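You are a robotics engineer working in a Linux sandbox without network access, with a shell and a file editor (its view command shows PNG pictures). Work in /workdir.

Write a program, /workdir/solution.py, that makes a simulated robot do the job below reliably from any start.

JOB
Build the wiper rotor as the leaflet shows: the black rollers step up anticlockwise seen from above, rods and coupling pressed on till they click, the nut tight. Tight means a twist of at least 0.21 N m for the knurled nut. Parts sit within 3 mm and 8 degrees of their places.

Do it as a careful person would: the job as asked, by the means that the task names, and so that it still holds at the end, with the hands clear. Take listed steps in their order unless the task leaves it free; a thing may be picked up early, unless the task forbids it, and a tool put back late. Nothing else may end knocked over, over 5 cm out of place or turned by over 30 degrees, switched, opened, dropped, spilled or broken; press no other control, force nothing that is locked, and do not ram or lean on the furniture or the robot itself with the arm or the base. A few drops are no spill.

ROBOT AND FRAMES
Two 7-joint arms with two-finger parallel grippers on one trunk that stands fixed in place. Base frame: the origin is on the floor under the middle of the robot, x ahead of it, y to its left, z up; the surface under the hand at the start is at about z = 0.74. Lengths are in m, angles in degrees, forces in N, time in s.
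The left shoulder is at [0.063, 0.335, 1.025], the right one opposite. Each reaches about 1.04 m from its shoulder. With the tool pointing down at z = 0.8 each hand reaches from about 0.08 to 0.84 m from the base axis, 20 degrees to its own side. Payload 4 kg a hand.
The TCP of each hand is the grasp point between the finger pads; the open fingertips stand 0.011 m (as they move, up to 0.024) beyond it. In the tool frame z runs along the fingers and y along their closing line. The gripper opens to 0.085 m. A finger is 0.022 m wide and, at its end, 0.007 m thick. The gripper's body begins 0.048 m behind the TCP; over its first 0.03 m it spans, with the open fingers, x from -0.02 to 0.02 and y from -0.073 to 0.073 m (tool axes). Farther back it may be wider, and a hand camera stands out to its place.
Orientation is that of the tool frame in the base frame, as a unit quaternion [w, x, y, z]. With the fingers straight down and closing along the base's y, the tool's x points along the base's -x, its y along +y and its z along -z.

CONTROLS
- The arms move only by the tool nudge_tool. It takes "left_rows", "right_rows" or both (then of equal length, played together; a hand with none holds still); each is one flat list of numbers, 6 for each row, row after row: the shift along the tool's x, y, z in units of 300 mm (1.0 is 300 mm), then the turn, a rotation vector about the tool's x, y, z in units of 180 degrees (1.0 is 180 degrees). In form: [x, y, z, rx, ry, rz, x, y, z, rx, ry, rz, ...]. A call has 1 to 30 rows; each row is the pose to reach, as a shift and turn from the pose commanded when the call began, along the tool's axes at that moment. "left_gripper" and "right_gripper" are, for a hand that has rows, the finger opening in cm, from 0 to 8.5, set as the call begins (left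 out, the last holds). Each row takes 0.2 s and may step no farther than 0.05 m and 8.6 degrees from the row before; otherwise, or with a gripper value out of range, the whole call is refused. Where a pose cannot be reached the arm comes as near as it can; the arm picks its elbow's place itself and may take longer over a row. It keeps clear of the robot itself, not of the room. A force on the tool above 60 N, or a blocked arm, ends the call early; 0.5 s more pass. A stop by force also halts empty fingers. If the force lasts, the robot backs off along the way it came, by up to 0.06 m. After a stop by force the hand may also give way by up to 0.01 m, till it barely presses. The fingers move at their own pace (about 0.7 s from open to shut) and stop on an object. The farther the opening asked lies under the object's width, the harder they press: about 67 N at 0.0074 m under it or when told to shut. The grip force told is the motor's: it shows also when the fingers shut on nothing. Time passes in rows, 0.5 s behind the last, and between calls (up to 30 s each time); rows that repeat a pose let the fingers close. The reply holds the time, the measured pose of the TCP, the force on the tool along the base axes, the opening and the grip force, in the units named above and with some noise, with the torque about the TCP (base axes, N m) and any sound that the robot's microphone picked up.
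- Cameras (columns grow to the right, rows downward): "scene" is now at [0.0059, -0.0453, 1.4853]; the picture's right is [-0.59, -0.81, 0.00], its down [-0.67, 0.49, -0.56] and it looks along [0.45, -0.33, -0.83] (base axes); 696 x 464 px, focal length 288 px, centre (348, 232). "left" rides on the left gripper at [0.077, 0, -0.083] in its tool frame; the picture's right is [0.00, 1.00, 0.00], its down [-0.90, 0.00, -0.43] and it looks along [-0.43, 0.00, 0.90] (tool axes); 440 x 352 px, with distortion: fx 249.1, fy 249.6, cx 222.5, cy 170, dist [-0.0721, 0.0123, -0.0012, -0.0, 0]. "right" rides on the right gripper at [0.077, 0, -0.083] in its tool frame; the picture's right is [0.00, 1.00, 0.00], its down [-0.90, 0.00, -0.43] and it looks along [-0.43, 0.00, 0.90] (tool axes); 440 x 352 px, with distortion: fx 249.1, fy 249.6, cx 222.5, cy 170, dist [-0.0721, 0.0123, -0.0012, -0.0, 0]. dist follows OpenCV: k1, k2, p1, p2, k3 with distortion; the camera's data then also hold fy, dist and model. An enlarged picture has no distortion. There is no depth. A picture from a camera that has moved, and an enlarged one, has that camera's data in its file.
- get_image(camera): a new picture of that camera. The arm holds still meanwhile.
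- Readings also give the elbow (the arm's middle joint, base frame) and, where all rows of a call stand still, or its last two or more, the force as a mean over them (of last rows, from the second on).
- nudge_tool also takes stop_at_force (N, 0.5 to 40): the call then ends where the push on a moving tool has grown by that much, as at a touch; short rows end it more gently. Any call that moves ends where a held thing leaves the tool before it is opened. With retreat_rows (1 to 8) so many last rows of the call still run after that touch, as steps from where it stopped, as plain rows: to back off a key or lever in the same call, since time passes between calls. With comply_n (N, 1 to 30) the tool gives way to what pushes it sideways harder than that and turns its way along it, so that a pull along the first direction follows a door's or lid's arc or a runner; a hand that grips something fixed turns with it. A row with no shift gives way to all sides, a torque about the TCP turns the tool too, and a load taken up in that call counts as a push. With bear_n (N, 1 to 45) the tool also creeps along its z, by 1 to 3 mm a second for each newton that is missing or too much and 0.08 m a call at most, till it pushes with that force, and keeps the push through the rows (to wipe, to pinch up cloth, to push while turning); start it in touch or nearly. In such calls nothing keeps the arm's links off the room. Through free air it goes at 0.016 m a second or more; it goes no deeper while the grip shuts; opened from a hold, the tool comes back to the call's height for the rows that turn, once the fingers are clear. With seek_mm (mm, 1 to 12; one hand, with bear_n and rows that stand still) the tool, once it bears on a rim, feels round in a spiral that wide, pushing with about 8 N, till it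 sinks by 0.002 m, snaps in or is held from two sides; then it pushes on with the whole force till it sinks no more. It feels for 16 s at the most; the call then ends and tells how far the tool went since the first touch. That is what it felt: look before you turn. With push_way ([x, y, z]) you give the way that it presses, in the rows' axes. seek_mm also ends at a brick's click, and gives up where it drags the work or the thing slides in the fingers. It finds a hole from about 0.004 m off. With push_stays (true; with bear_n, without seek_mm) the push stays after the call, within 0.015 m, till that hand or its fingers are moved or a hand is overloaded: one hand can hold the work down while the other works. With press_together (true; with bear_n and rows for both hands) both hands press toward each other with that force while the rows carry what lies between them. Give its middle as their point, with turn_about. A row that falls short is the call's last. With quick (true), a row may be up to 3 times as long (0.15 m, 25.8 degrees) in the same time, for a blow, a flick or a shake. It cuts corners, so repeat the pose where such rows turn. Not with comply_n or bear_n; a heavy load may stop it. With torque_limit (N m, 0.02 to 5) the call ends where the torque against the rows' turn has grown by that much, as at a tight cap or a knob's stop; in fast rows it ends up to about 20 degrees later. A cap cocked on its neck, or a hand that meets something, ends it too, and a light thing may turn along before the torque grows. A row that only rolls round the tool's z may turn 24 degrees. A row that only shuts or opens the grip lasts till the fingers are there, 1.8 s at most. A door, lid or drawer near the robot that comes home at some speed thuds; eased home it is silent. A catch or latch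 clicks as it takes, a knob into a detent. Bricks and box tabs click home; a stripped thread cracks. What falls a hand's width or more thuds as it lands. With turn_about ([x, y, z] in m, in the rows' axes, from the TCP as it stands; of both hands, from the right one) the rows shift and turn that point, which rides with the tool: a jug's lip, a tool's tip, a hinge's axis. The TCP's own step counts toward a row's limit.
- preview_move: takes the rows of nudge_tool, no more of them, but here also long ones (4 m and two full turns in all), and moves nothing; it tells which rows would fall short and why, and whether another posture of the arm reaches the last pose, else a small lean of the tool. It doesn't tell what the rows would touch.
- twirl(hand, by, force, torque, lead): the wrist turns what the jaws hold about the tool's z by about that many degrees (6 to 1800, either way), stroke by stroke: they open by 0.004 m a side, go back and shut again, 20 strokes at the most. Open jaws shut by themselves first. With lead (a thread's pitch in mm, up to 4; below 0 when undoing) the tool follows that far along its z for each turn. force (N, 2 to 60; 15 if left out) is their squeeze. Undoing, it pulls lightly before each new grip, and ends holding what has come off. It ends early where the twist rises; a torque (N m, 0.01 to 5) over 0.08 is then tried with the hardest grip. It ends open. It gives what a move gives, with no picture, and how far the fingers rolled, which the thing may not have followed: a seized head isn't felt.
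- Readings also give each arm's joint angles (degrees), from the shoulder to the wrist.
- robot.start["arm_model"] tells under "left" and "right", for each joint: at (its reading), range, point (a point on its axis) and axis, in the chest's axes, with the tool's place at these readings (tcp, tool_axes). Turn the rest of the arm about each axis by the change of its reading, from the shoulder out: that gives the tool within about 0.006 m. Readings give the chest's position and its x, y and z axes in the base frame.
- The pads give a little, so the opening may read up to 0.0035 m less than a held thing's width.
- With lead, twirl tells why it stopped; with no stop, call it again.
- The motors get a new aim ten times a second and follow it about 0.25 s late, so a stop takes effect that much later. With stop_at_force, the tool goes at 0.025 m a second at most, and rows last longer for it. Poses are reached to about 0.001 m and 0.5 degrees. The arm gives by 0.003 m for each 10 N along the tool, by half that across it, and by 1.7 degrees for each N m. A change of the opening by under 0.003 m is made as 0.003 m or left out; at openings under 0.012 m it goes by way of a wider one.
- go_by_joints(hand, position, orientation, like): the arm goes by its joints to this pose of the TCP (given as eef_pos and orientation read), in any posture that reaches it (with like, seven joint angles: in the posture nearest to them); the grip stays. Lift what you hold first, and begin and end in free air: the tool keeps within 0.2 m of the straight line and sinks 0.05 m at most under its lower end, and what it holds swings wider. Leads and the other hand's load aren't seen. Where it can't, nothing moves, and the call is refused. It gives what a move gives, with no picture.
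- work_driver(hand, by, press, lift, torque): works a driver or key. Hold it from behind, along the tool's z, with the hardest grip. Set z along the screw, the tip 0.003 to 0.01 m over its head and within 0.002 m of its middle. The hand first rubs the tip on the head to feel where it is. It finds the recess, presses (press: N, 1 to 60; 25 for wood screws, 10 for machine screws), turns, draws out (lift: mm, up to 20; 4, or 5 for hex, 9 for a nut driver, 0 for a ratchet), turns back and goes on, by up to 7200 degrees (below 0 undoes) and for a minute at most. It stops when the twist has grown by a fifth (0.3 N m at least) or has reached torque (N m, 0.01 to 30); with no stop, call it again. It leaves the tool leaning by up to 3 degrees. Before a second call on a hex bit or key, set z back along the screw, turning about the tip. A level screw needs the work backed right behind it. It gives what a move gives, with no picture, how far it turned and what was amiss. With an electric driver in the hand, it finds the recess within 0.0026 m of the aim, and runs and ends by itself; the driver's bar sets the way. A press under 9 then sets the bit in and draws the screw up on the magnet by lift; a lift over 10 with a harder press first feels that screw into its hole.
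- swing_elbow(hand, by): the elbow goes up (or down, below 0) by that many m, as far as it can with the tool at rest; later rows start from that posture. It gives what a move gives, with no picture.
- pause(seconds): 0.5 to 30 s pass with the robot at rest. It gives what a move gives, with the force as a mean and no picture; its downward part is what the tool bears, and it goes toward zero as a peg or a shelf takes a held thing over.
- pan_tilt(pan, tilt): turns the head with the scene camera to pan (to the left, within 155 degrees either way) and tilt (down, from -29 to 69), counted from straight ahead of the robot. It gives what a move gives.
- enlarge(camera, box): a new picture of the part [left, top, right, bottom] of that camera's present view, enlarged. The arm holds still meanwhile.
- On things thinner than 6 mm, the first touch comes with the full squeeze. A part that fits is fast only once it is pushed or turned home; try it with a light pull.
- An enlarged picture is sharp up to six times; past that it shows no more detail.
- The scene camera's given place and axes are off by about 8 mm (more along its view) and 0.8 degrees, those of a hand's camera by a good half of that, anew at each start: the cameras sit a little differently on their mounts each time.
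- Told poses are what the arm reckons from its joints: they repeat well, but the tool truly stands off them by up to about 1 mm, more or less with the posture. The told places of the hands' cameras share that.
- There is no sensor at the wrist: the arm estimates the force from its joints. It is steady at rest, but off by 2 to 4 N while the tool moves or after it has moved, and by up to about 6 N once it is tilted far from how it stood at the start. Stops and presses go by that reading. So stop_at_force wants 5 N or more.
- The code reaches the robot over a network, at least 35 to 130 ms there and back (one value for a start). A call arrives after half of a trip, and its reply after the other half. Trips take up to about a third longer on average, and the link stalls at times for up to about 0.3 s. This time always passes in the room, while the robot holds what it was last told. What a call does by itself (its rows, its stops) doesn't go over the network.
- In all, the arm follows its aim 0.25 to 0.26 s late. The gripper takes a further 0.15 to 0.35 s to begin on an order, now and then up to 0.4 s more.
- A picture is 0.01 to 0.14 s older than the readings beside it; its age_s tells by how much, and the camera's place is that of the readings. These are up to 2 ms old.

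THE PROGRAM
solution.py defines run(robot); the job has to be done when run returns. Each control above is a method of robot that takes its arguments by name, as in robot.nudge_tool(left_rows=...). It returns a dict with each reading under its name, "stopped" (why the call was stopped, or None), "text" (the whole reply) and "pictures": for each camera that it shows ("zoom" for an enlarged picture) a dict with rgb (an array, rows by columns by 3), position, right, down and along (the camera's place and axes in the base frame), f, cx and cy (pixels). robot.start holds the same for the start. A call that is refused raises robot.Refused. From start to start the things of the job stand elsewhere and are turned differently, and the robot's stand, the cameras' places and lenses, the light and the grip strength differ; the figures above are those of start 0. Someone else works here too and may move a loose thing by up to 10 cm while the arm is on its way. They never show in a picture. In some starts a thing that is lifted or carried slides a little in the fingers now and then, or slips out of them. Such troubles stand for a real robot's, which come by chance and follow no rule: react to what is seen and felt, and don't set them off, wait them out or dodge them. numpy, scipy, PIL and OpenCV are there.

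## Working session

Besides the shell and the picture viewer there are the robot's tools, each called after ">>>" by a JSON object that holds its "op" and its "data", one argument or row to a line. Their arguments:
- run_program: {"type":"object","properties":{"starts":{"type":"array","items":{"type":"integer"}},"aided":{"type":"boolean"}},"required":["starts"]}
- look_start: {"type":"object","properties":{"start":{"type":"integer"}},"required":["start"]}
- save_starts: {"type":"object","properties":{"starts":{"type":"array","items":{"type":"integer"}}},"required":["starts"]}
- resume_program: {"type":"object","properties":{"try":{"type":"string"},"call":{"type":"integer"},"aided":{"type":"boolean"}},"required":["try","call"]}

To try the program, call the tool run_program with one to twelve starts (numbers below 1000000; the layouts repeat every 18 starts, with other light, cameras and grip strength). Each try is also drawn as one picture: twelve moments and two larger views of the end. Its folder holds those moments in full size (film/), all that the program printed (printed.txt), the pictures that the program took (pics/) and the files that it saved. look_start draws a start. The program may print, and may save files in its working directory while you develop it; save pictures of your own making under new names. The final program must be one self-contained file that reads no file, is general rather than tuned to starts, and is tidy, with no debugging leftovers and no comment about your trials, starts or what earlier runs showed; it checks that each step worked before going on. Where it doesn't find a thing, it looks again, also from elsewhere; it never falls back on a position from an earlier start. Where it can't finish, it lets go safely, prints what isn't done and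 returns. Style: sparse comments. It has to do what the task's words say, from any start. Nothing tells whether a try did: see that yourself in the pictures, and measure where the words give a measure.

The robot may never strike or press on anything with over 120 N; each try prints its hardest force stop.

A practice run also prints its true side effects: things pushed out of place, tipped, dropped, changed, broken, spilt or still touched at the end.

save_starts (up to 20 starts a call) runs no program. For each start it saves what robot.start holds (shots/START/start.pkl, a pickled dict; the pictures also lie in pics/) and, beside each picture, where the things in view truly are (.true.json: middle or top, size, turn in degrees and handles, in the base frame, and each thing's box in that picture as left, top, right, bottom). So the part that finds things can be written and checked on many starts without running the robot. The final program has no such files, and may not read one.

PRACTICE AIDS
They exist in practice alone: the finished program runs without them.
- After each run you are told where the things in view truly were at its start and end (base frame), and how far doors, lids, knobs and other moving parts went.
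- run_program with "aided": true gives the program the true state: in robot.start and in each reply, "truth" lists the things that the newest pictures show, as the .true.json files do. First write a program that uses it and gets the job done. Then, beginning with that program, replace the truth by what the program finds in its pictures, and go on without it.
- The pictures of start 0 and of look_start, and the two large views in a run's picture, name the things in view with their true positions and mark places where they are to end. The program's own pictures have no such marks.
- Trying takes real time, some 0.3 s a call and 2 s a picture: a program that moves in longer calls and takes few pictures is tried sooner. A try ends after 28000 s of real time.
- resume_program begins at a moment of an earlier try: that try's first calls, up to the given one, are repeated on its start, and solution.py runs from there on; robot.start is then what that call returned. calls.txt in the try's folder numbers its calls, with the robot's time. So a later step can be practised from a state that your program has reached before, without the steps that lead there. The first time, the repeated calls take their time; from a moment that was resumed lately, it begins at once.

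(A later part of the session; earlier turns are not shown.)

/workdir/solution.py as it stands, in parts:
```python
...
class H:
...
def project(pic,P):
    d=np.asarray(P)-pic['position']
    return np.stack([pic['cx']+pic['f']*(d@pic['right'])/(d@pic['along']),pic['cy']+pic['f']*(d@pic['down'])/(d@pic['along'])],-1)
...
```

```bash
mkdir -p /workdir/src; cd /workdir
cat > src/a_geom.py <<'E'
"""Builds the wiper rotor with the right arm, guided by its hand camera.

Lengths are in mm and angles in degrees; the robot's own units appear only in Hand.
"""
import cv2
import numpy as np
from scipy.spatial.transform import Rotation

UP = np.array([0.0, 0.0, 1.0])
BENCH = 740.0


class Trouble(Exception):
    """A step did not work; it may be tried again."""


class GiveUp(Exception):
    """The job cannot be carried on."""


def vec(*values):
    return np.array(values, float)


def norm(v):
    return float(np.linalg.norm(v))


def wrap(angle, period=360.0):
    return (angle + period / 2) % period - period / 2


def bearing(v):
    return float(np.degrees(np.arctan2(v[1], v[0])))


def heading(angle):
    return vec(np.cos(np.radians(angle)), np.sin(np.radians(angle)), 0)


def turn(v):
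    return Rotation.from_rotvec(v, degrees=True).as_matrix()


def turn_of(R):
    return Rotation.from_matrix(R).as_rotvec(degrees=True)


def tool_axes(yaw, tilt=0.0):
    """Fingers down and leaning towards yaw by tilt; the camera is on the side opposite to yaw."""
    return turn(UP * yaw) @ turn([0, -tilt, 0]) @ np.diag([-1.0, 1.0, -1.0])


class Pose:
    def __init__(self, p=(0, 0, 0), R=np.eye(3)):
        self.p, self.R = np.array(p, float), R

    def __call__(self, points):
        return np.asarray(points) @ self.R.T + self.p

    def __mul__(self, other):
        return Pose(self(other.p), self.R @ other.R)

    def inverse(self):
        return Pose(-self.p @ self.R, self.R.T)

    def local(self, points):
        return (np.asarray(points) - self.p) @ self.R

    def shifted(self, d):
        return Pose(self.p + d, self.R)

    def varied(self, x):
        return Pose(self.p + self.R @ x[:3], self.R @ turn(x[3:]))

    @property
    def yaw(self):
        return bearing(self.R[:, 0])

    @property
    def lean(self):
        return float(np.degrees(np.arccos(np.clip(self.R[2, 2], -1, 1))))


def upright(p, yaw=0.0):
    return Pose(p, turn(UP * yaw))


def circle(x, y, z, r, n):
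    a = np.linspace(0, 2 * np.pi, n, endpoint=False)
    out = np.stack([np.cos(a), np.sin(a), 0 * a], 1)
    return vec(x, y, z) + r * out, np.cross(UP, out)


def segment(a, b, step):
    a, b = vec(*a), vec(*b)
    t = np.linspace(0, 1, max(2, int(norm(b - a) / step) + 1))[:, None]
    return a + t * (b - a), (b - a) / norm(b - a) + 0 * t


class Shape:
    """Circular rims (x, y, z, r), upright cylinders (x, y, z0, z1, r) and straight edges.

    Walls show their sides as edges; cores only hide what is behind them.
    """

    def __init__(self, rims=(), walls=(), cores=(), lines=()):
        self.rims, self.walls, self.cores, self.lines = list(rims), list(walls), list(cores), list(lines)

    def __add__(self, other):
        return Shape(self.rims + other.rims, self.walls + other.walls,
                     self.cores + other.cores, self.lines + other.lines)

    def at(self, x, y, z):
        def move(cylinders):
            return [(a + x, b + y, z0 + z, z1 + z, r) for a, b, z0, z1, r in cylinders]
        return Shape([(a + x, b + y, c + z, r) for a, b, c, r in self.rims], move(self.walls), move(self.cores),
                     [(vec(*a) + (x, y, z), vec(*b) + (x, y, z)) for a, b in self.lines])

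    def solid(self):
        return Shape(cores=self.walls + self.cores)

    def hides(self, points, eye):
        hidden = np.zeros(len(points), bool)
        d = eye - points
        d[np.abs(d[:, 2]) < 1e-6, 2] = 1e-6
        for x, y, z0, z1, r in self.walls + self.cores:
            ends = np.clip((vec(z0 + 0.3, z1 - 0.3) - points[:, 2:]) / d[:, 2:], 0, 1)
            t0, t1 = ends.min(1), ends.max(1)
            o = points[:, :2] - (x, y)
            t = np.clip(-(o * d[:, :2]).sum(1) / ((d[:, :2] ** 2).sum(1) + 1e-9), t0, t1)
            hidden |= (np.linalg.norm(o + t[:, None] * d[:, :2], axis=1) < r - 0.3) & (t1 > t0)
        return hidden

    def outline(self, eye):
        """The edge points seen from eye, and the edges' directions."""
        curves = [circle(*rim, int(np.clip(4 * rim[3], 24, 120))) for rim in self.rims]
        curves += [segment(a, b, 2.5) for a, b in self.lines]
        for x, y, z0, z1, r in self.walls:
            d = eye[:2] - (x, y)
            half = np.degrees(np.arccos(min(1.0, r / max(norm(d), 1e-6))))
            for side in (-1, 1):
                foot = vec(x, y, 0) + r * heading(bearing(d) + side * half)
                curves.append(segment(foot + UP * (z0 + 1), foot + UP * (z1 - 1), 2.5))
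        points, along = np.vstack([c[0] for c in curves]), np.vstack([c[1] for c in curves])
        seen = ~self.hides(points, eye)
        return points[seen], along[seen]

    def cloud(self):
        """Points on the surface, for keeping clear of it."""
        out = []
        for x, y, z0, z1, r in self.walls + self.cores:
            for z in np.linspace(z0, z1, int((z1 - z0) / 9) + 2):
                out.append(circle(x, y, z, r, int(np.clip(r, 6, 40)))[0])
        return np.vstack(out)


def sleeve(height, radius, bore):
    return Shape([(0, 0, height, radius - 0.5), (0, 0, height, bore), (0, 0, 0.3, radius)],
                 [(0, 0, 0, height, radius)])


PITCH_RADIUS = 44.0
SOCKETS = [PITCH_RADIUS * heading(120 * k) for k in range(3)]
SOCKET_TOP = 20.0
SHOULDER = 124.0
SHAFT_TOP = 192.0
ROD_FOOT = 3.0
RACK_TOP = 30.0
RACK_SLOTS = [vec(0, y, 0) for y in (60, 0, -60)]


def spider_shape():
    shape = Shape([(0, 0, 20, 14.3), (0, 0, 20, 7.25)], cores=[(0, 0, 0, 20, 15)])
    for s in SOCKETS:
        side = np.cross(UP, s) * 5.5 / PITCH_RADIUS
        shape += Shape([(s[0], s[1], 8, 11), (s[0], s[1], 8, 5.6)], cores=[(s[0], s[1], 0, 8, 11)],
                       lines=[(0.4 * s + k * side + 8 * UP, 0.75 * s + k * side + 8 * UP) for k in (-1, 1)])
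    return shape


class Kind:
    def __init__(self, label, count, height, width, shape, face, pinch):
        self.label, self.count, self.height, self.width, self.shape = label, count, height, width, shape
        self.face = face      # radius of a circle on the top face, where its colour is read
        self.pinch = pinch    # height of the fingertips over its foot


ROD = Kind('guide rod', 3, 135, 10, Shape([(0, 0, 135, 2.5), (0, 0, 0.5, 5)], [(0, 0, 0, 129, 5)],
                                          [(0, 0, 129, 135, 3)]), 1, 103)
RING = Kind('thrust ring', 3, 9, 22, Shape([(0, 0, 9, 10.5), (0, 0, 9, 6.5)], cores=[(0, 0, 0, 9, 11)]), 8.5, 2)
BLACK = Kind('black roller', 3, 20, 26, sleeve(20, 13, 7.5), 10, 5)
WHITE = Kind('white roller', 6, 36, 26, sleeve(36, 13, 7.5), 10, 14)
SPIDER = Kind('top spider', 1, 20, 30, spider_shape(), 11, 10)
DISH = Kind('distributor dish', 1, 14, 54, Shape([(0, 0, 12, 27), (0, 0, 12, 24.4), (0, 0, 14, 12), (0, 0, 14, 7.25)],
                                                 cores=[(0, 0, 0, 12, 27), (0, 0, 0, 14, 12)]), 9.6, 2.5)
NUT = Kind('knurled nut', 1, 17, 32, Shape([(0, 0, 17, 15.3), (0, 0, 17, 6.25)], cores=[(0, 0, 0, 17, 16)]), 11, 4)
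COUPLING = Kind('coupling', 1, 23, 34, Shape([(0, 0, 22, 17), (0, 0, 0.3, 17)], [(0, 0, 0, 22, 17)]), 10, 6)
LOOSE = [RING, BLACK, WHITE, SPIDER, DISH, NUT, COUPLING]

DISC = Shape([(0, 0, 12, 60)], cores=[(0, 0, 0, 12, 60)])
SHAFT = Shape(cores=[(0, 0, 12, 20, 15), (0, 0, 20, SHOULDER, 10.3), (0, 0, SHOULDER, 156, 7.3),
                     (0, 0, 156, 174, 6.3), (0, 0, 174, SHAFT_TOP, 5)])
RACK = Shape(lines=[((x, -75, RACK_TOP), (x, 75, RACK_TOP)) for x in (-19, 19)]
             + [((-15, y, RACK_TOP), (15, y, RACK_TOP)) for y in (-79.5, 79.5)])

E
cat > src/b_vision.py <<'E'

# ---------------------------------------------------------------- seeing

MOUNT = Pose((76.7, 0, -83.0), np.stack([vec(0, 1, 0), vec(-0.9026, 0, -0.4305), vec(-0.4305, 0, 0.9026)], 1))
FRAME = (440, 352)
LENS_F, LENS_CENTRE = 249.3, vec(222.5, 170)


def sample(image, uv, how=cv2.INTER_LINEAR):
    return cv2.remap(image, uv.astype(np.float32), None, how, borderMode=cv2.BORDER_CONSTANT)


def edge_field(log_image, valid=None):
    """Edge directions as doubled angles, near unit length at every clear edge."""
    gx = cv2.Sobel(log_image, cv2.CV_32F, 1, 0) / 8
    gy = cv2.Sobel(log_image, cv2.CV_32F, 0, 1) / 8
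    field = np.dstack([(gx * gx - gy * gy).sum(2), (2 * gx * gy).sum(2)])
    power = np.linalg.norm(field, axis=2)
    floor = 12 * np.median(power if valid is None else power[valid]) + 2e-4
    field /= (power + floor)[..., None]
    return field if valid is None else field * valid[..., None]


def doubled(normals):
    return np.stack([normals[:, 0] ** 2 - normals[:, 1] ** 2, 2 * normals[:, 0] * normals[:, 1]], 1)


class View:
    """An undistorted picture from the hand camera."""

    def __init__(self, picture, trim):
        axes = np.stack([picture['right'], picture['down'], picture['along']], 1)
        self.told = Pose(1000 * np.asarray(picture['position']), Rotation.from_matrix(axes).as_matrix())
        self.tool = self.told * MOUNT.inverse()
        self.eye = self.told.varied(trim)
        self.f, self.centre = picture['f'], vec(picture['cx'], picture['cy']) - 0.5
        self.rgb = np.ascontiguousarray(picture['rgb'][..., :3])
        self.log = cv2.GaussianBlur(np.log(self.rgb.astype(np.float32) + 20), (0, 0), 0.8)
        self.field = edge_field(self.log)
        self.noise = float(np.median(np.linalg.norm(np.diff(self.log, axis=1), axis=2)))
        self.boxes = np.zeros((0, 2, 3))

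    def pixel(self, points):
        d = self.eye.local(points)
        return d[..., :2] / np.maximum(d[..., 2:], 1.0) * self.f + self.centre

    def ground(self, uv, z):
        uv = np.asarray(uv, float)
        d = np.concatenate([(uv - self.centre) / self.f, np.ones(uv.shape[:-1] + (1,))], -1) @ self.eye.R.T
        return self.eye.p + d * (z - self.eye.p[2]) / np.minimum(d[..., 2:], -0.2)

    def scale(self, point):
        return self.f / max(self.eye.local(point)[2], 1.0)

    def shows(self, points, margin=4):
        """Which points are in the picture and not behind the gripper."""
        uv = self.pixel(points)
        inside = (uv > margin).all(-1) & (uv < vec(*self.rgb.shape[1::-1]) - margin).all(-1)
        eye = self.tool.local(self.eye.p)
        d = self.tool.local(points) - eye + 1e-9
        for low, high in self.boxes:
            a, b = (low - eye) / d, (high - eye) / d
            enter, leave = np.minimum(a, b).max(-1), np.maximum(a, b).min(-1)
            inside &= ~((enter < leave) & (enter < 1) & (leave > 0))
        return inside

    def outline(self, shape, pose, screens=()):
        points, along = shape.outline(pose.local(self.eye.p))
        seen = self.shows(pose(points))
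        for other, where in screens:
            seen &= ~other.hides(where.local(pose(points)), where.local(self.eye.p))
        return points[seen], along[seen]

    def normals(self, pose, points, along):
        uv = self.pixel(pose(points))
        t = self.pixel(pose(points + 0.1 * along)) - uv
        t /= np.linalg.norm(t, axis=1)[:, None] + 1e-12
        return uv, t[:, ::-1] * (1, -1)

    def edges(self, pose, points, along, reach):
        """The nearest clear edge across each outline point: its pixel, the normal and a weight."""
        uv, n = self.normals(pose, points, along)
        if not len(uv):
            return uv, n, np.zeros(0)
        k = np.arange(-np.ceil(reach) - 1.5, np.ceil(reach) + 1.6, 0.5)
        line = uv[:, None] + n[:, None] * k[:, None]
        profile = sum(sample(self.log, line + a * n[:, None, ::-1] * (1, -1), cv2.INTER_CUBIC) for a in (-1.5, 0, 1.5)) / 3
        g, k = np.linalg.norm(profile[:, 2:] - profile[:, :-2], axis=2), k[1:-1]
        least = max(0.025, 2.2 * self.noise)
        peak = (g[:, 1:-1] >= g[:, 2:]) & (g[:, 1:-1] > g[:, :-2]) & (g[:, 1:-1] > least) & (g[:, 1:-1] < 3)
        merit = peak * np.sqrt(g[:, 1:-1]) * np.exp(-0.5 * (k[1:-1] / reach) ** 2)
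        i, j = np.arange(len(uv)), merit.argmax(1) + 1
        a, b, c = g[i, j - 1], g[i, j], g[i, j + 1]
        found = merit.max(1) > 0
        offset = found * (k[j] + 0.25 * np.clip((a - c) / np.minimum(a - 2 * b + c, -1e-9), -2, 2))
        return uv + n * offset[:, None], n, found * np.minimum(1, b / (3 * least))

    def support(self, shape, pose, screens=(), slack=0.5):
        """The share of the visible outline that has an edge within slack."""
        points, along = self.outline(shape, pose, screens)
        if len(points) < 10:
            return 0.0
        limit = max(1.0, slack * self.scale(pose(points.mean(0))))
        uv, n, w = self.edges(pose, points, along, limit)
        aligned = (sample(self.field, uv[None])[0] * doubled(n)).sum(1) > 0.1
        return float(np.mean((w > 0) & aligned & (np.linalg.norm(uv - self.pixel(pose(points)), axis=1) < limit)))

    def search(self, shape, poses, shifts, step, screens=()):
        """The best match among the poses, each tried with all the shifts."""
        field = cv2.GaussianBlur(self.field, (0, 0), max(0.5, 0.4 * step * self.scale(poses[0].p)))
        best, merit = poses[0], -np.inf
        for pose in poses:
            points, along = self.outline(shape, pose, screens)
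            if len(points) < 10:
                continue
            n = doubled(self.normals(pose, points, along)[1])
            score = (sample(field, self.pixel(pose(points)[None] + shifts[:, None])) * n).sum(2).mean(1)
            if score.max() > merit:
                best, merit = pose.shifted(shifts[score.argmax()]), score.max()
        return best

    def colour(self, points):
        """The median colour of those points that can be seen."""
        points = points[self.shows(points, 1)]
        if len(points) < 3:
            return None
        return np.median(sample(self.rgb, self.pixel(points)[None])[0], axis=0)


def grid(a, b, reach_a, reach_b, step):
    i, j = np.meshgrid(np.arange(-(reach_a // step), reach_a // step + 1), np.arange(-(reach_b // step), reach_b // step + 1))
    return step * (i.reshape(-1, 1) * vec(*a) + j.reshape(-1, 1) * vec(*b))


def level_grid(reach, step):
    return grid((1, 0, 0), (0, 1, 0), reach, reach, step)


def fit(views, shape, pose, spread, reach=2.0, screens=(), trim=None, trim_spread=None, prior=None):
    """Settles the pose on the edges in the views; spread is how far each of its six numbers may go from prior.

    With trim, the camera's mounting error is fitted too and returned as well.
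    """
    prior = prior or pose
    sigma = np.maximum(np.concatenate([spread, [] if trim is None else trim_spread]), 1e-3)
    start = prior.inverse() * pose
    x = np.concatenate([start.p, turn_of(start.R), [] if trim is None else trim])

    def place(x):
        if trim is not None:
            for view in views:
                view.eye = view.told.varied(x[6:])
        return prior.varied(x[:6])

    def project(x):
        now = place(x)
        return np.vstack([view.pixel(now(points)) for view, (points, _) in zip(views, outlines)])

    widest = max(2.0, reach * views[0].scale(pose.p))
    for pixels in np.geomspace(widest, 1.5, 5):
        now = place(x)
        outlines = [view.outline(shape, now, screens) for view in views]
        uv, n, w = map(np.concatenate, zip(*[view.edges(now, *o, pixels) for view, o in zip(views, outlines)]))
        if w.sum() < 5:
            break
        base = project(x)
        J = np.stack([((project(x + 0.01 * e) - base) * n).sum(1) * 100 for e in np.eye(len(x))], 1) * sigma
        r0, step, soft = ((base - uv) * n).sum(1), np.zeros(len(x)), max(0.5, pixels / 3)
        for _ in range(4):
            weight = 0.1 * w / (soft ** 2 + (r0 + J @ step) ** 2)
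            step = -np.linalg.solve(J.T @ (J * weight[:, None]) + np.eye(len(x)), J.T @ (weight * r0) + x / sigma)
        x = x + sigma * step
    return place(x) if trim is None else (place(x), x[6:])


class TopView:
    """A picture redrawn as from straight above, true to scale (1 px = 1 mm) at one height."""

    def __init__(self, view, z):
        h, w = view.rgb.shape[:2]
        corners = view.ground([(0, 0), (w, 0), (0, h), (w, h)], z)
        low = np.maximum(corners.min(0), view.eye.p - 480)
        high = np.minimum(corners.max(0), view.eye.p + 480)
        x, y = np.meshgrid(np.arange(low[0], high[0]), np.arange(low[1], high[1]))
        self.points = np.dstack([x, y, z + 0 * x])
        self.valid = np.repeat(np.repeat(view.shows(self.points[::4, ::4]), 4, 0), 4, 1)[:x.shape[0], :x.shape[1]]
        self.valid = cv2.erode(self.valid.astype(np.uint8), np.ones((5, 5), np.uint8)) > 0
        blur = 0.5 * view.scale(view.ground((w / 2, h / 2), z))
        source = cv2.GaussianBlur(view.log, (0, 0), blur) if blur > 0.6 else view.log
        self.field = edge_field(sample(source, view.pixel(self.points)), self.valid if self.valid.any() else None)

    def match(self, points, along, least):
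        """Places where the outline, seen from above, matches at least that well."""
        half = int(np.abs(points[:, :2]).max()) + 3
        kernel = np.zeros((2 * half + 1, 2 * half + 1, 2), np.float32)
        cell = np.round(points[:, :2]).astype(int) + half
        np.add.at(kernel, (cell[:, 1], cell[:, 0]), -doubled(along) / len(points))
        score = sum(cv2.filter2D(self.field[..., c], -1, kernel[..., c], borderType=cv2.BORDER_CONSTANT) for c in (0, 1))
        peaks = np.argwhere((score > least) & (score >= cv2.dilate(score, np.ones((13, 13), np.uint8))))
        return [(float(score[i, j]), self.points[i, j]) for i, j in peaks]


def flat_outline(shape, z):
    """The shape's edges at about that height, closely sampled."""
    curves = [circle(*rim, int(8 * rim[3])) for rim in shape.rims if abs(rim[2] - z) < 1]
    curves += [segment(a, b, 1) for a, b in shape.lines if abs(a[2] - z) < 1]
    return np.vstack([c[0] for c in curves]), np.vstack([c[1] for c in curves])

E
cat > src/c_hand.py <<'E'

# ---------------------------------------------------------------- moving

SHOULDERS = {'right': vec(60, -330, 1025), 'left': vec(60, 330, 1025)}
UPPER_ARM, FOREARM, WRIST_TO_TCP = 420.8, 314.3, 309.5
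PALM = -48.0


def tip_reach(opening):
    """How far the fingertips stand beyond the TCP."""
    return float(np.interp(opening, [0, 26, 42, 54, 70, 85], [24, 23.2, 21.6, 19.7, 16, 11]))


def gripper_boxes(opening):
    half, tip = opening / 2, tip_reach(opening)
    boxes = [((-14, -42, -105), (14, 42, PALM)), ((-38, -38, -300), (38, 38, -104)),
             ((-57, -21, -129), (-30, 21, -87)), ((63, -17, -123), (103, 17, -86)),
             ((30, -8, -134), (70, 8, -107)), ((30, -46, -170), (86, 46, -137))]
    finger = [((-11, half, tip - 38), (11, half + 7.5, tip)), ((-9, half + 7, tip - 42), (9, half + 13.5, tip - 6)),
              ((-14.5, half, tip - 47), (14.5, half + 16, tip - 38)), ((-14.5, half, tip - 60), (14.5, half + 37, tip - 46)),
              ((-20, min(half, 14), -90), (20, half + 15, tip - 60)), ((-12, 40, -98), (12, max(70, half + 40), tip - 66))]
    for (x0, y0, z0), (x1, y1, z1) in finger:
        boxes += [((x0, y0, z0), (x1, y1, z1)), ((x0, -y1, z0), (x1, -y0, z1))]
    return np.array(boxes, float)


def posture(tool):
    """With the elbow up: shoulder-to-wrist distance, the wrist's bend and its roll (joint 7)."""
    d = tool.p - WRIST_TO_TCP * tool.R[:, 2] - SHOULDERS['right']
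    span = norm(d)
    inner = np.arccos(np.clip((span ** 2 + FOREARM ** 2 - UPPER_ARM ** 2) / (2 * span * FOREARM), -1, 1))
    pitch = np.arcsin(d[2] / span) - inner
    forearm = np.cos(pitch) * heading(bearing(d)) + np.sin(pitch) * UP
    hinge = tool.R.T @ np.cross(forearm, tool.R[:, 2])
    bend = np.degrees(np.arccos(np.clip(forearm @ tool.R[:, 2], -1, 1)))
    swivel = np.degrees(np.arccos(np.clip(tool.R @ hinge @ heading(bearing(d) + 90) / (norm(hinge) + 1e-9), -1, 1)))
    return span, bend, float(np.degrees(np.arctan2(-hinge[0], -hinge[1]))), swivel


class Chain:
    """The arm's joints, from the robot's own model."""

    def __init__(self, start, side):
        model, chest = start['arm_model'][side], 1000 * vec(*start['chest position'])
        self.at, self.axes = vec(*model['at']), np.array(model['axis'])
        self.points = 1000 * np.array(model['point']) + chest
        self.tool = Pose(1000 * vec(*model['tcp']) + chest, Rotation.from_matrix(np.array(model['tool_axes']).T).as_matrix())

    def forward(self, angles):
        pose, points, axes = Pose(), [], []
        for point, axis, angle in zip(self.points, self.axes, angles - self.at):
            points.append(pose(point))
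            axes.append(pose.R @ axis)
            R = turn(axis * angle)
            pose = pose * Pose(point - R @ point, R)
        return pose * self.tool, np.array(points), np.array(axes)

    def solve(self, goal):
        """Joint angles for a pose, with the elbow up."""
        angles = vec(bearing(goal.p - self.points[0]), 25, 0, 85, 0, 70, posture(goal)[2])
        free = [0, 1, 3, 4, 5, 6]
        for _ in range(40):
            tool, points, axes = self.forward(angles)
            error = np.r_[goal.p - tool.p, 300 * np.radians(turn_of(goal.R @ tool.R.T))]
            J = np.vstack([np.cross(axes, tool.p - points).T, 300 * axes.T])[:, free]
            step = np.degrees(np.linalg.solve(J.T @ J + 100 * np.eye(6), J.T @ error))
            angles[free] += step * min(1, 15 / (np.abs(step).max() + 1e-9))
        return angles


def eased(poses, pace=1.0):
    """Rows along a path of closely spaced poses, starting and ending gently."""
    costs = [max(norm(b.p - a.p) / 45, norm(turn_of(a.R.T @ b.R)) / 7.8, 1e-6) for a, b in zip(poses, poses[1:])]
    marks = np.r_[0, np.cumsum(costs)] / pace
    count = int(np.ceil(max(1.35 * marks[-1], min(3, 8 * marks[-1]), 1)))
    speed = np.minimum(1, np.minimum(np.arange(count) + 0.8, count - np.arange(count) - 0.2) / (0.25 * count))
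    rows = []
    for mark in np.cumsum(speed) / speed.sum() * marks[-1]:
        i = min(np.searchsorted(marks, mark), len(poses) - 1)
        a, b, t = poses[i - 1], poses[i], (mark - marks[i - 1]) / (marks[i] - marks[i - 1])
        rows.append(Pose(a.p + t * (b.p - a.p), a.R @ turn(t * turn_of(a.R.T @ b.R))))
    return rows


class Hand:
    def __init__(self, robot, side):
        self.robot, self.side = robot, side
        self.bias = np.zeros(3)
        self.trim = np.zeros(6)
        self.read(robot.start)

    def read(self, reply):
        w, x, y, z = reply[self.side + '_orientation']
        self.reply = reply
        self.tool = Pose(1000 * vec(*reply[self.side + '_eef_pos']) + self.bias, Rotation.from_quat([x, y, z, w]).as_matrix())
        self.opening = 1000 * reply[self.side + '_opening']
        self.force = vec(*reply[self.side + '_force'])
        self.torque = vec(*reply[self.side + '_ft_torque'])
        self.joints = vec(*reply[self.side + '_joint angles'])
        return reply['stopped']

    def play(self, rows, grip=None, **options):
        """Goes through the poses, one a row; returns why it was stopped, or None."""
        if grip is not None:
            options[self.side + '_gripper'] = float(np.clip(grip, 0, 85)) / 10
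        origin = self.tool
        while rows:
            numbers, count = [], 0
            for pose in rows[:30]:
                step = origin.inverse() * pose
                if count and norm(turn_of(step.R)) > 160:
                    break
                numbers += [float(v) for v in np.r_[step.p / 300, turn_of(step.R) / 180]]
                count += 1
            stopped = self.read(self.robot.nudge_tool(**{self.side + '_rows': numbers}, **options))
            if stopped:
                return stopped
            origin, rows = rows[count - 1], rows[count:]
        return None

    def go(self, goal, pace=1.0, rest=0, **options):
        return self.play(eased([self.tool, goal], pace) + [goal] * rest, **options)

    def grip(self, opening):
        rows = 2 + int(abs(opening - self.opening) / 25)
        return self.play([self.tool] * rows, grip=opening)

    def jump(self, goal, like):
        x, y, z, w = Rotation.from_matrix(goal.R).as_quat()
        return self.read(self.robot.go_by_joints(
            hand=self.side, position=[float(v) for v in (goal.p - self.bias) / 1000],
            orientation=[float(v) for v in (w, x, y, z)], like=[float(v) for v in like]))

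    def snap(self, box):
        view = View(self.robot.enlarge(camera=self.side, box=[int(round(v)) for v in box])['pictures']['zoom'], self.trim)
        view.boxes = gripper_boxes(self.opening)[[0] + list(range(6, 18))]
        self.bias = self.bias + view.tool.p - self.tool.p
        self.tool = view.tool
        return view

    def look(self, points, margin=10.0):
        """An enlarged picture that holds the points, with margin round them."""
        d = (self.tool * MOUNT.varied(self.trim)).local(np.atleast_2d(points))
        depth = np.maximum(d[:, 2:], 30)
        uv = d[:, :2] / depth
        uv = LENS_CENTRE + LENS_F * uv / (1 + 0.06 * np.minimum((uv ** 2).sum(1, keepdims=True), 1))
        pad = margin * LENS_F / depth
        low, high = np.clip((uv - pad).min(0), 0, FRAME), np.clip((uv + pad).max(0), 0, FRAME)
        size = vec(*FRAME) * np.clip(((high - low) / FRAME).max(), 0.2, 1)
        low = np.clip((low + high - size) / 2, 0, FRAME - size)
        return self.snap([*low, *(low + size)])

E
cat > dev/e3.py <<'E'
import pickle
def run(robot):
    L=Hand(robot,'left');H=Hand(robot,'right');C=Chain(robot.start,'right')
    L.go(Pose([400,400,1120],tool_axes(-35)))
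    print('left',L.joints,L.reply['left_elbow'])
    home=Pose([430,-170,1120],tool_axes(190,-8));q=C.solve(home)
    path=np.array([C.forward(H.joints+t*(q-H.joints))[0].p for t in np.linspace(0,1,20)]);print(H.joints,q,path.min(0),path.max(0))
    print(H.jump(home,q),H.joints,posture(H.tool))
    pics=[]
    for x in (320,470,620):
        H.go(Pose([x,-170,1120],tool_axes(180,-8)))
        for box in ([0,0,250,200],[190,0,440,200]):
            r=robot.enlarge(camera='right',box=box);pics.append(r['pictures']['zoom'])
        print(H.joints,posture(H.tool))
    pickle.dump(pics,open('pics.pkl','wb'))
E
cat src/a_geom.py src/b_vision.py src/c_hand.py dev/e3.py > solution.py; python3 - <<'E'
exec(open('solution.py').read())
np.set_printoptions(precision=1,suppress=True,linewidth=200)
for s in range(18):
    st=pickle.load(open(f'shots/{s}/start.pkl','rb'));C=Chain(st,'right');j=vec(*st['right_joint angles'])
    home=Pose([430,-170,1120],tool_axes(190,-8));q=C.solve(home)
    F=[C.forward(j+t*(q-j)) for t in np.linspace(0,1,30)]
    path=np.array([f[0].p for f in F]);el=np.array([f[1][3] for f in F]);cam=np.array([f[0]([100,0,-110]) for f in F])
    print(s,path.min(0),path.max(0),el.min(0),cam.min(0))
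for y,t in [(180,0),(90,20),(270,-20),(40,15)]:
    g=Pose([550,-100,900],tool_axes(y,t));print(C.solve(g),vec(*posture(g)))
E
```

```text
0 [ 430.  -399.2 1078.7] [ 464.2 -170.  1120. ] [ 105.3 -315.1 1422.7] [ 359.9 -418.9 1188.6]
1 [ 430.  -288.2 1067. ] [ 460.1 -170.  1120. ] [ 105.3 -475.4 1391.4] [ 360.2 -288.2 1169.2]
2 [ 329.2 -313.9 1073.7] [ 430.  -170.  1165.3] [ -25.9 -335.7 1371.1] [ 230.8 -392.5 1183.6]
3 [ 430.  -369.1 1050.5] [ 507.6 -170.  1120. ] [ 105.3 -315.2 1405.6] [ 407.  -392.3 1160.3]
4 [ 430.  -400.3 1086.2] [ 503. -170. 1120.] [ 105.4 -315.  1401.5] [ 403.  -419.6 1193.8]
5 [ 430.  -322.6 1071.1] [ 441.4 -170.  1120. ] [ 105.3 -314.9 1419.9] [ 336.3 -369.4 1182.3]
6 [ 430.  -260.4 1019.2] [ 477.4 -170.  1120. ] [ 105.3 -420.3 1405. ] [ 376.3 -260.6 1128.9]
7 [ 430.  -331.8 1081.2] [ 440.6 -170.  1120. ] [ 105.2 -315.  1423.2] [ 330.6 -376.1 1192. ]
8 [ 430.  -385.1 1001. ] [ 495. -170. 1120.] [ 105.2 -315.  1405.2] [ 395.  -401.3 1110.9]
9 [ 430.  -354.6 1008.9] [ 516.5 -170.  1120. ] [ 105.3 -315.  1394.5] [ 415.9 -379.3 1119.1]
10 [ 430.  -386.9 1088.2] [ 463.9 -170.  1120. ] [ 105.4 -315.  1421.9] [ 361.1 -410.8 1197.6]
11 [ 430.  -392.8 1049.9] [ 488.3 -170.  1120. ] [ 105.2 -314.9 1411.4] [ 388.3 -410.6 1159.8]
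12 [ 430.  -428.8 1023.2] [ 467.4 -170.  1120. ] [ 105.3 -315.1 1418. ] [ 357.9 -439.3 1133.1]
13 [ 409.5 -323.1 1045.8] [ 437.  -170.  1180.6] [  40.2 -501.8 1389.9] [ 328.  -323.2 1155.7]
14 [ 430.  -300.1 1095.3] [ 453.5 -170.  1120. ] [ 105.3 -386.7 1431.5] [ 353.5 -300.2 1203.3]
15 [ 301.4 -347.5 1063.6] [ 430. -170. 1140.] [ -14.2 -335.4 1396.6] [ 201.4 -417.  1173.6]
16 [ 430.  -415.7 1087. ] [ 473. -170. 1120.] [ 105.4 -315.  1415.4] [ 369.8 -432.5 1195.7]
17 [ 430.  -358.1 1049.1] [ 458.5 -170.  1120. ] [ 105.4 -315.3 1403.2] [ 358.1 -393.1 1160.3]
[ 25.   38.5   0.   78.8  -0.   62.6 -25. ] [571.9  62.6  25.1   0. ]
[ 14.1  35.6   0.   88.5 -24.4  53.4 270.2] [532.   53.4  90.   24.4]
[ 14.1  35.6   0.   88.5 -24.4  53.4  90.2] [532.   53.4 -90.   24.4]
[ 22.5  30.4   0.   96.5  -7.1  39.  202.5] [495.8  38.9 157.7   7.1]
```

```bash
cd /workdir; sed -i 's/np.arctan2(-hinge\[0\], -hinge\[1\])/np.arctan2(hinge[0], -hinge[1])/' src/c_hand.py; cat src/a_geom.py src/b_vision.py src/c_hand.py dev/e3.py > solution.py
```

```text
(no output)
```

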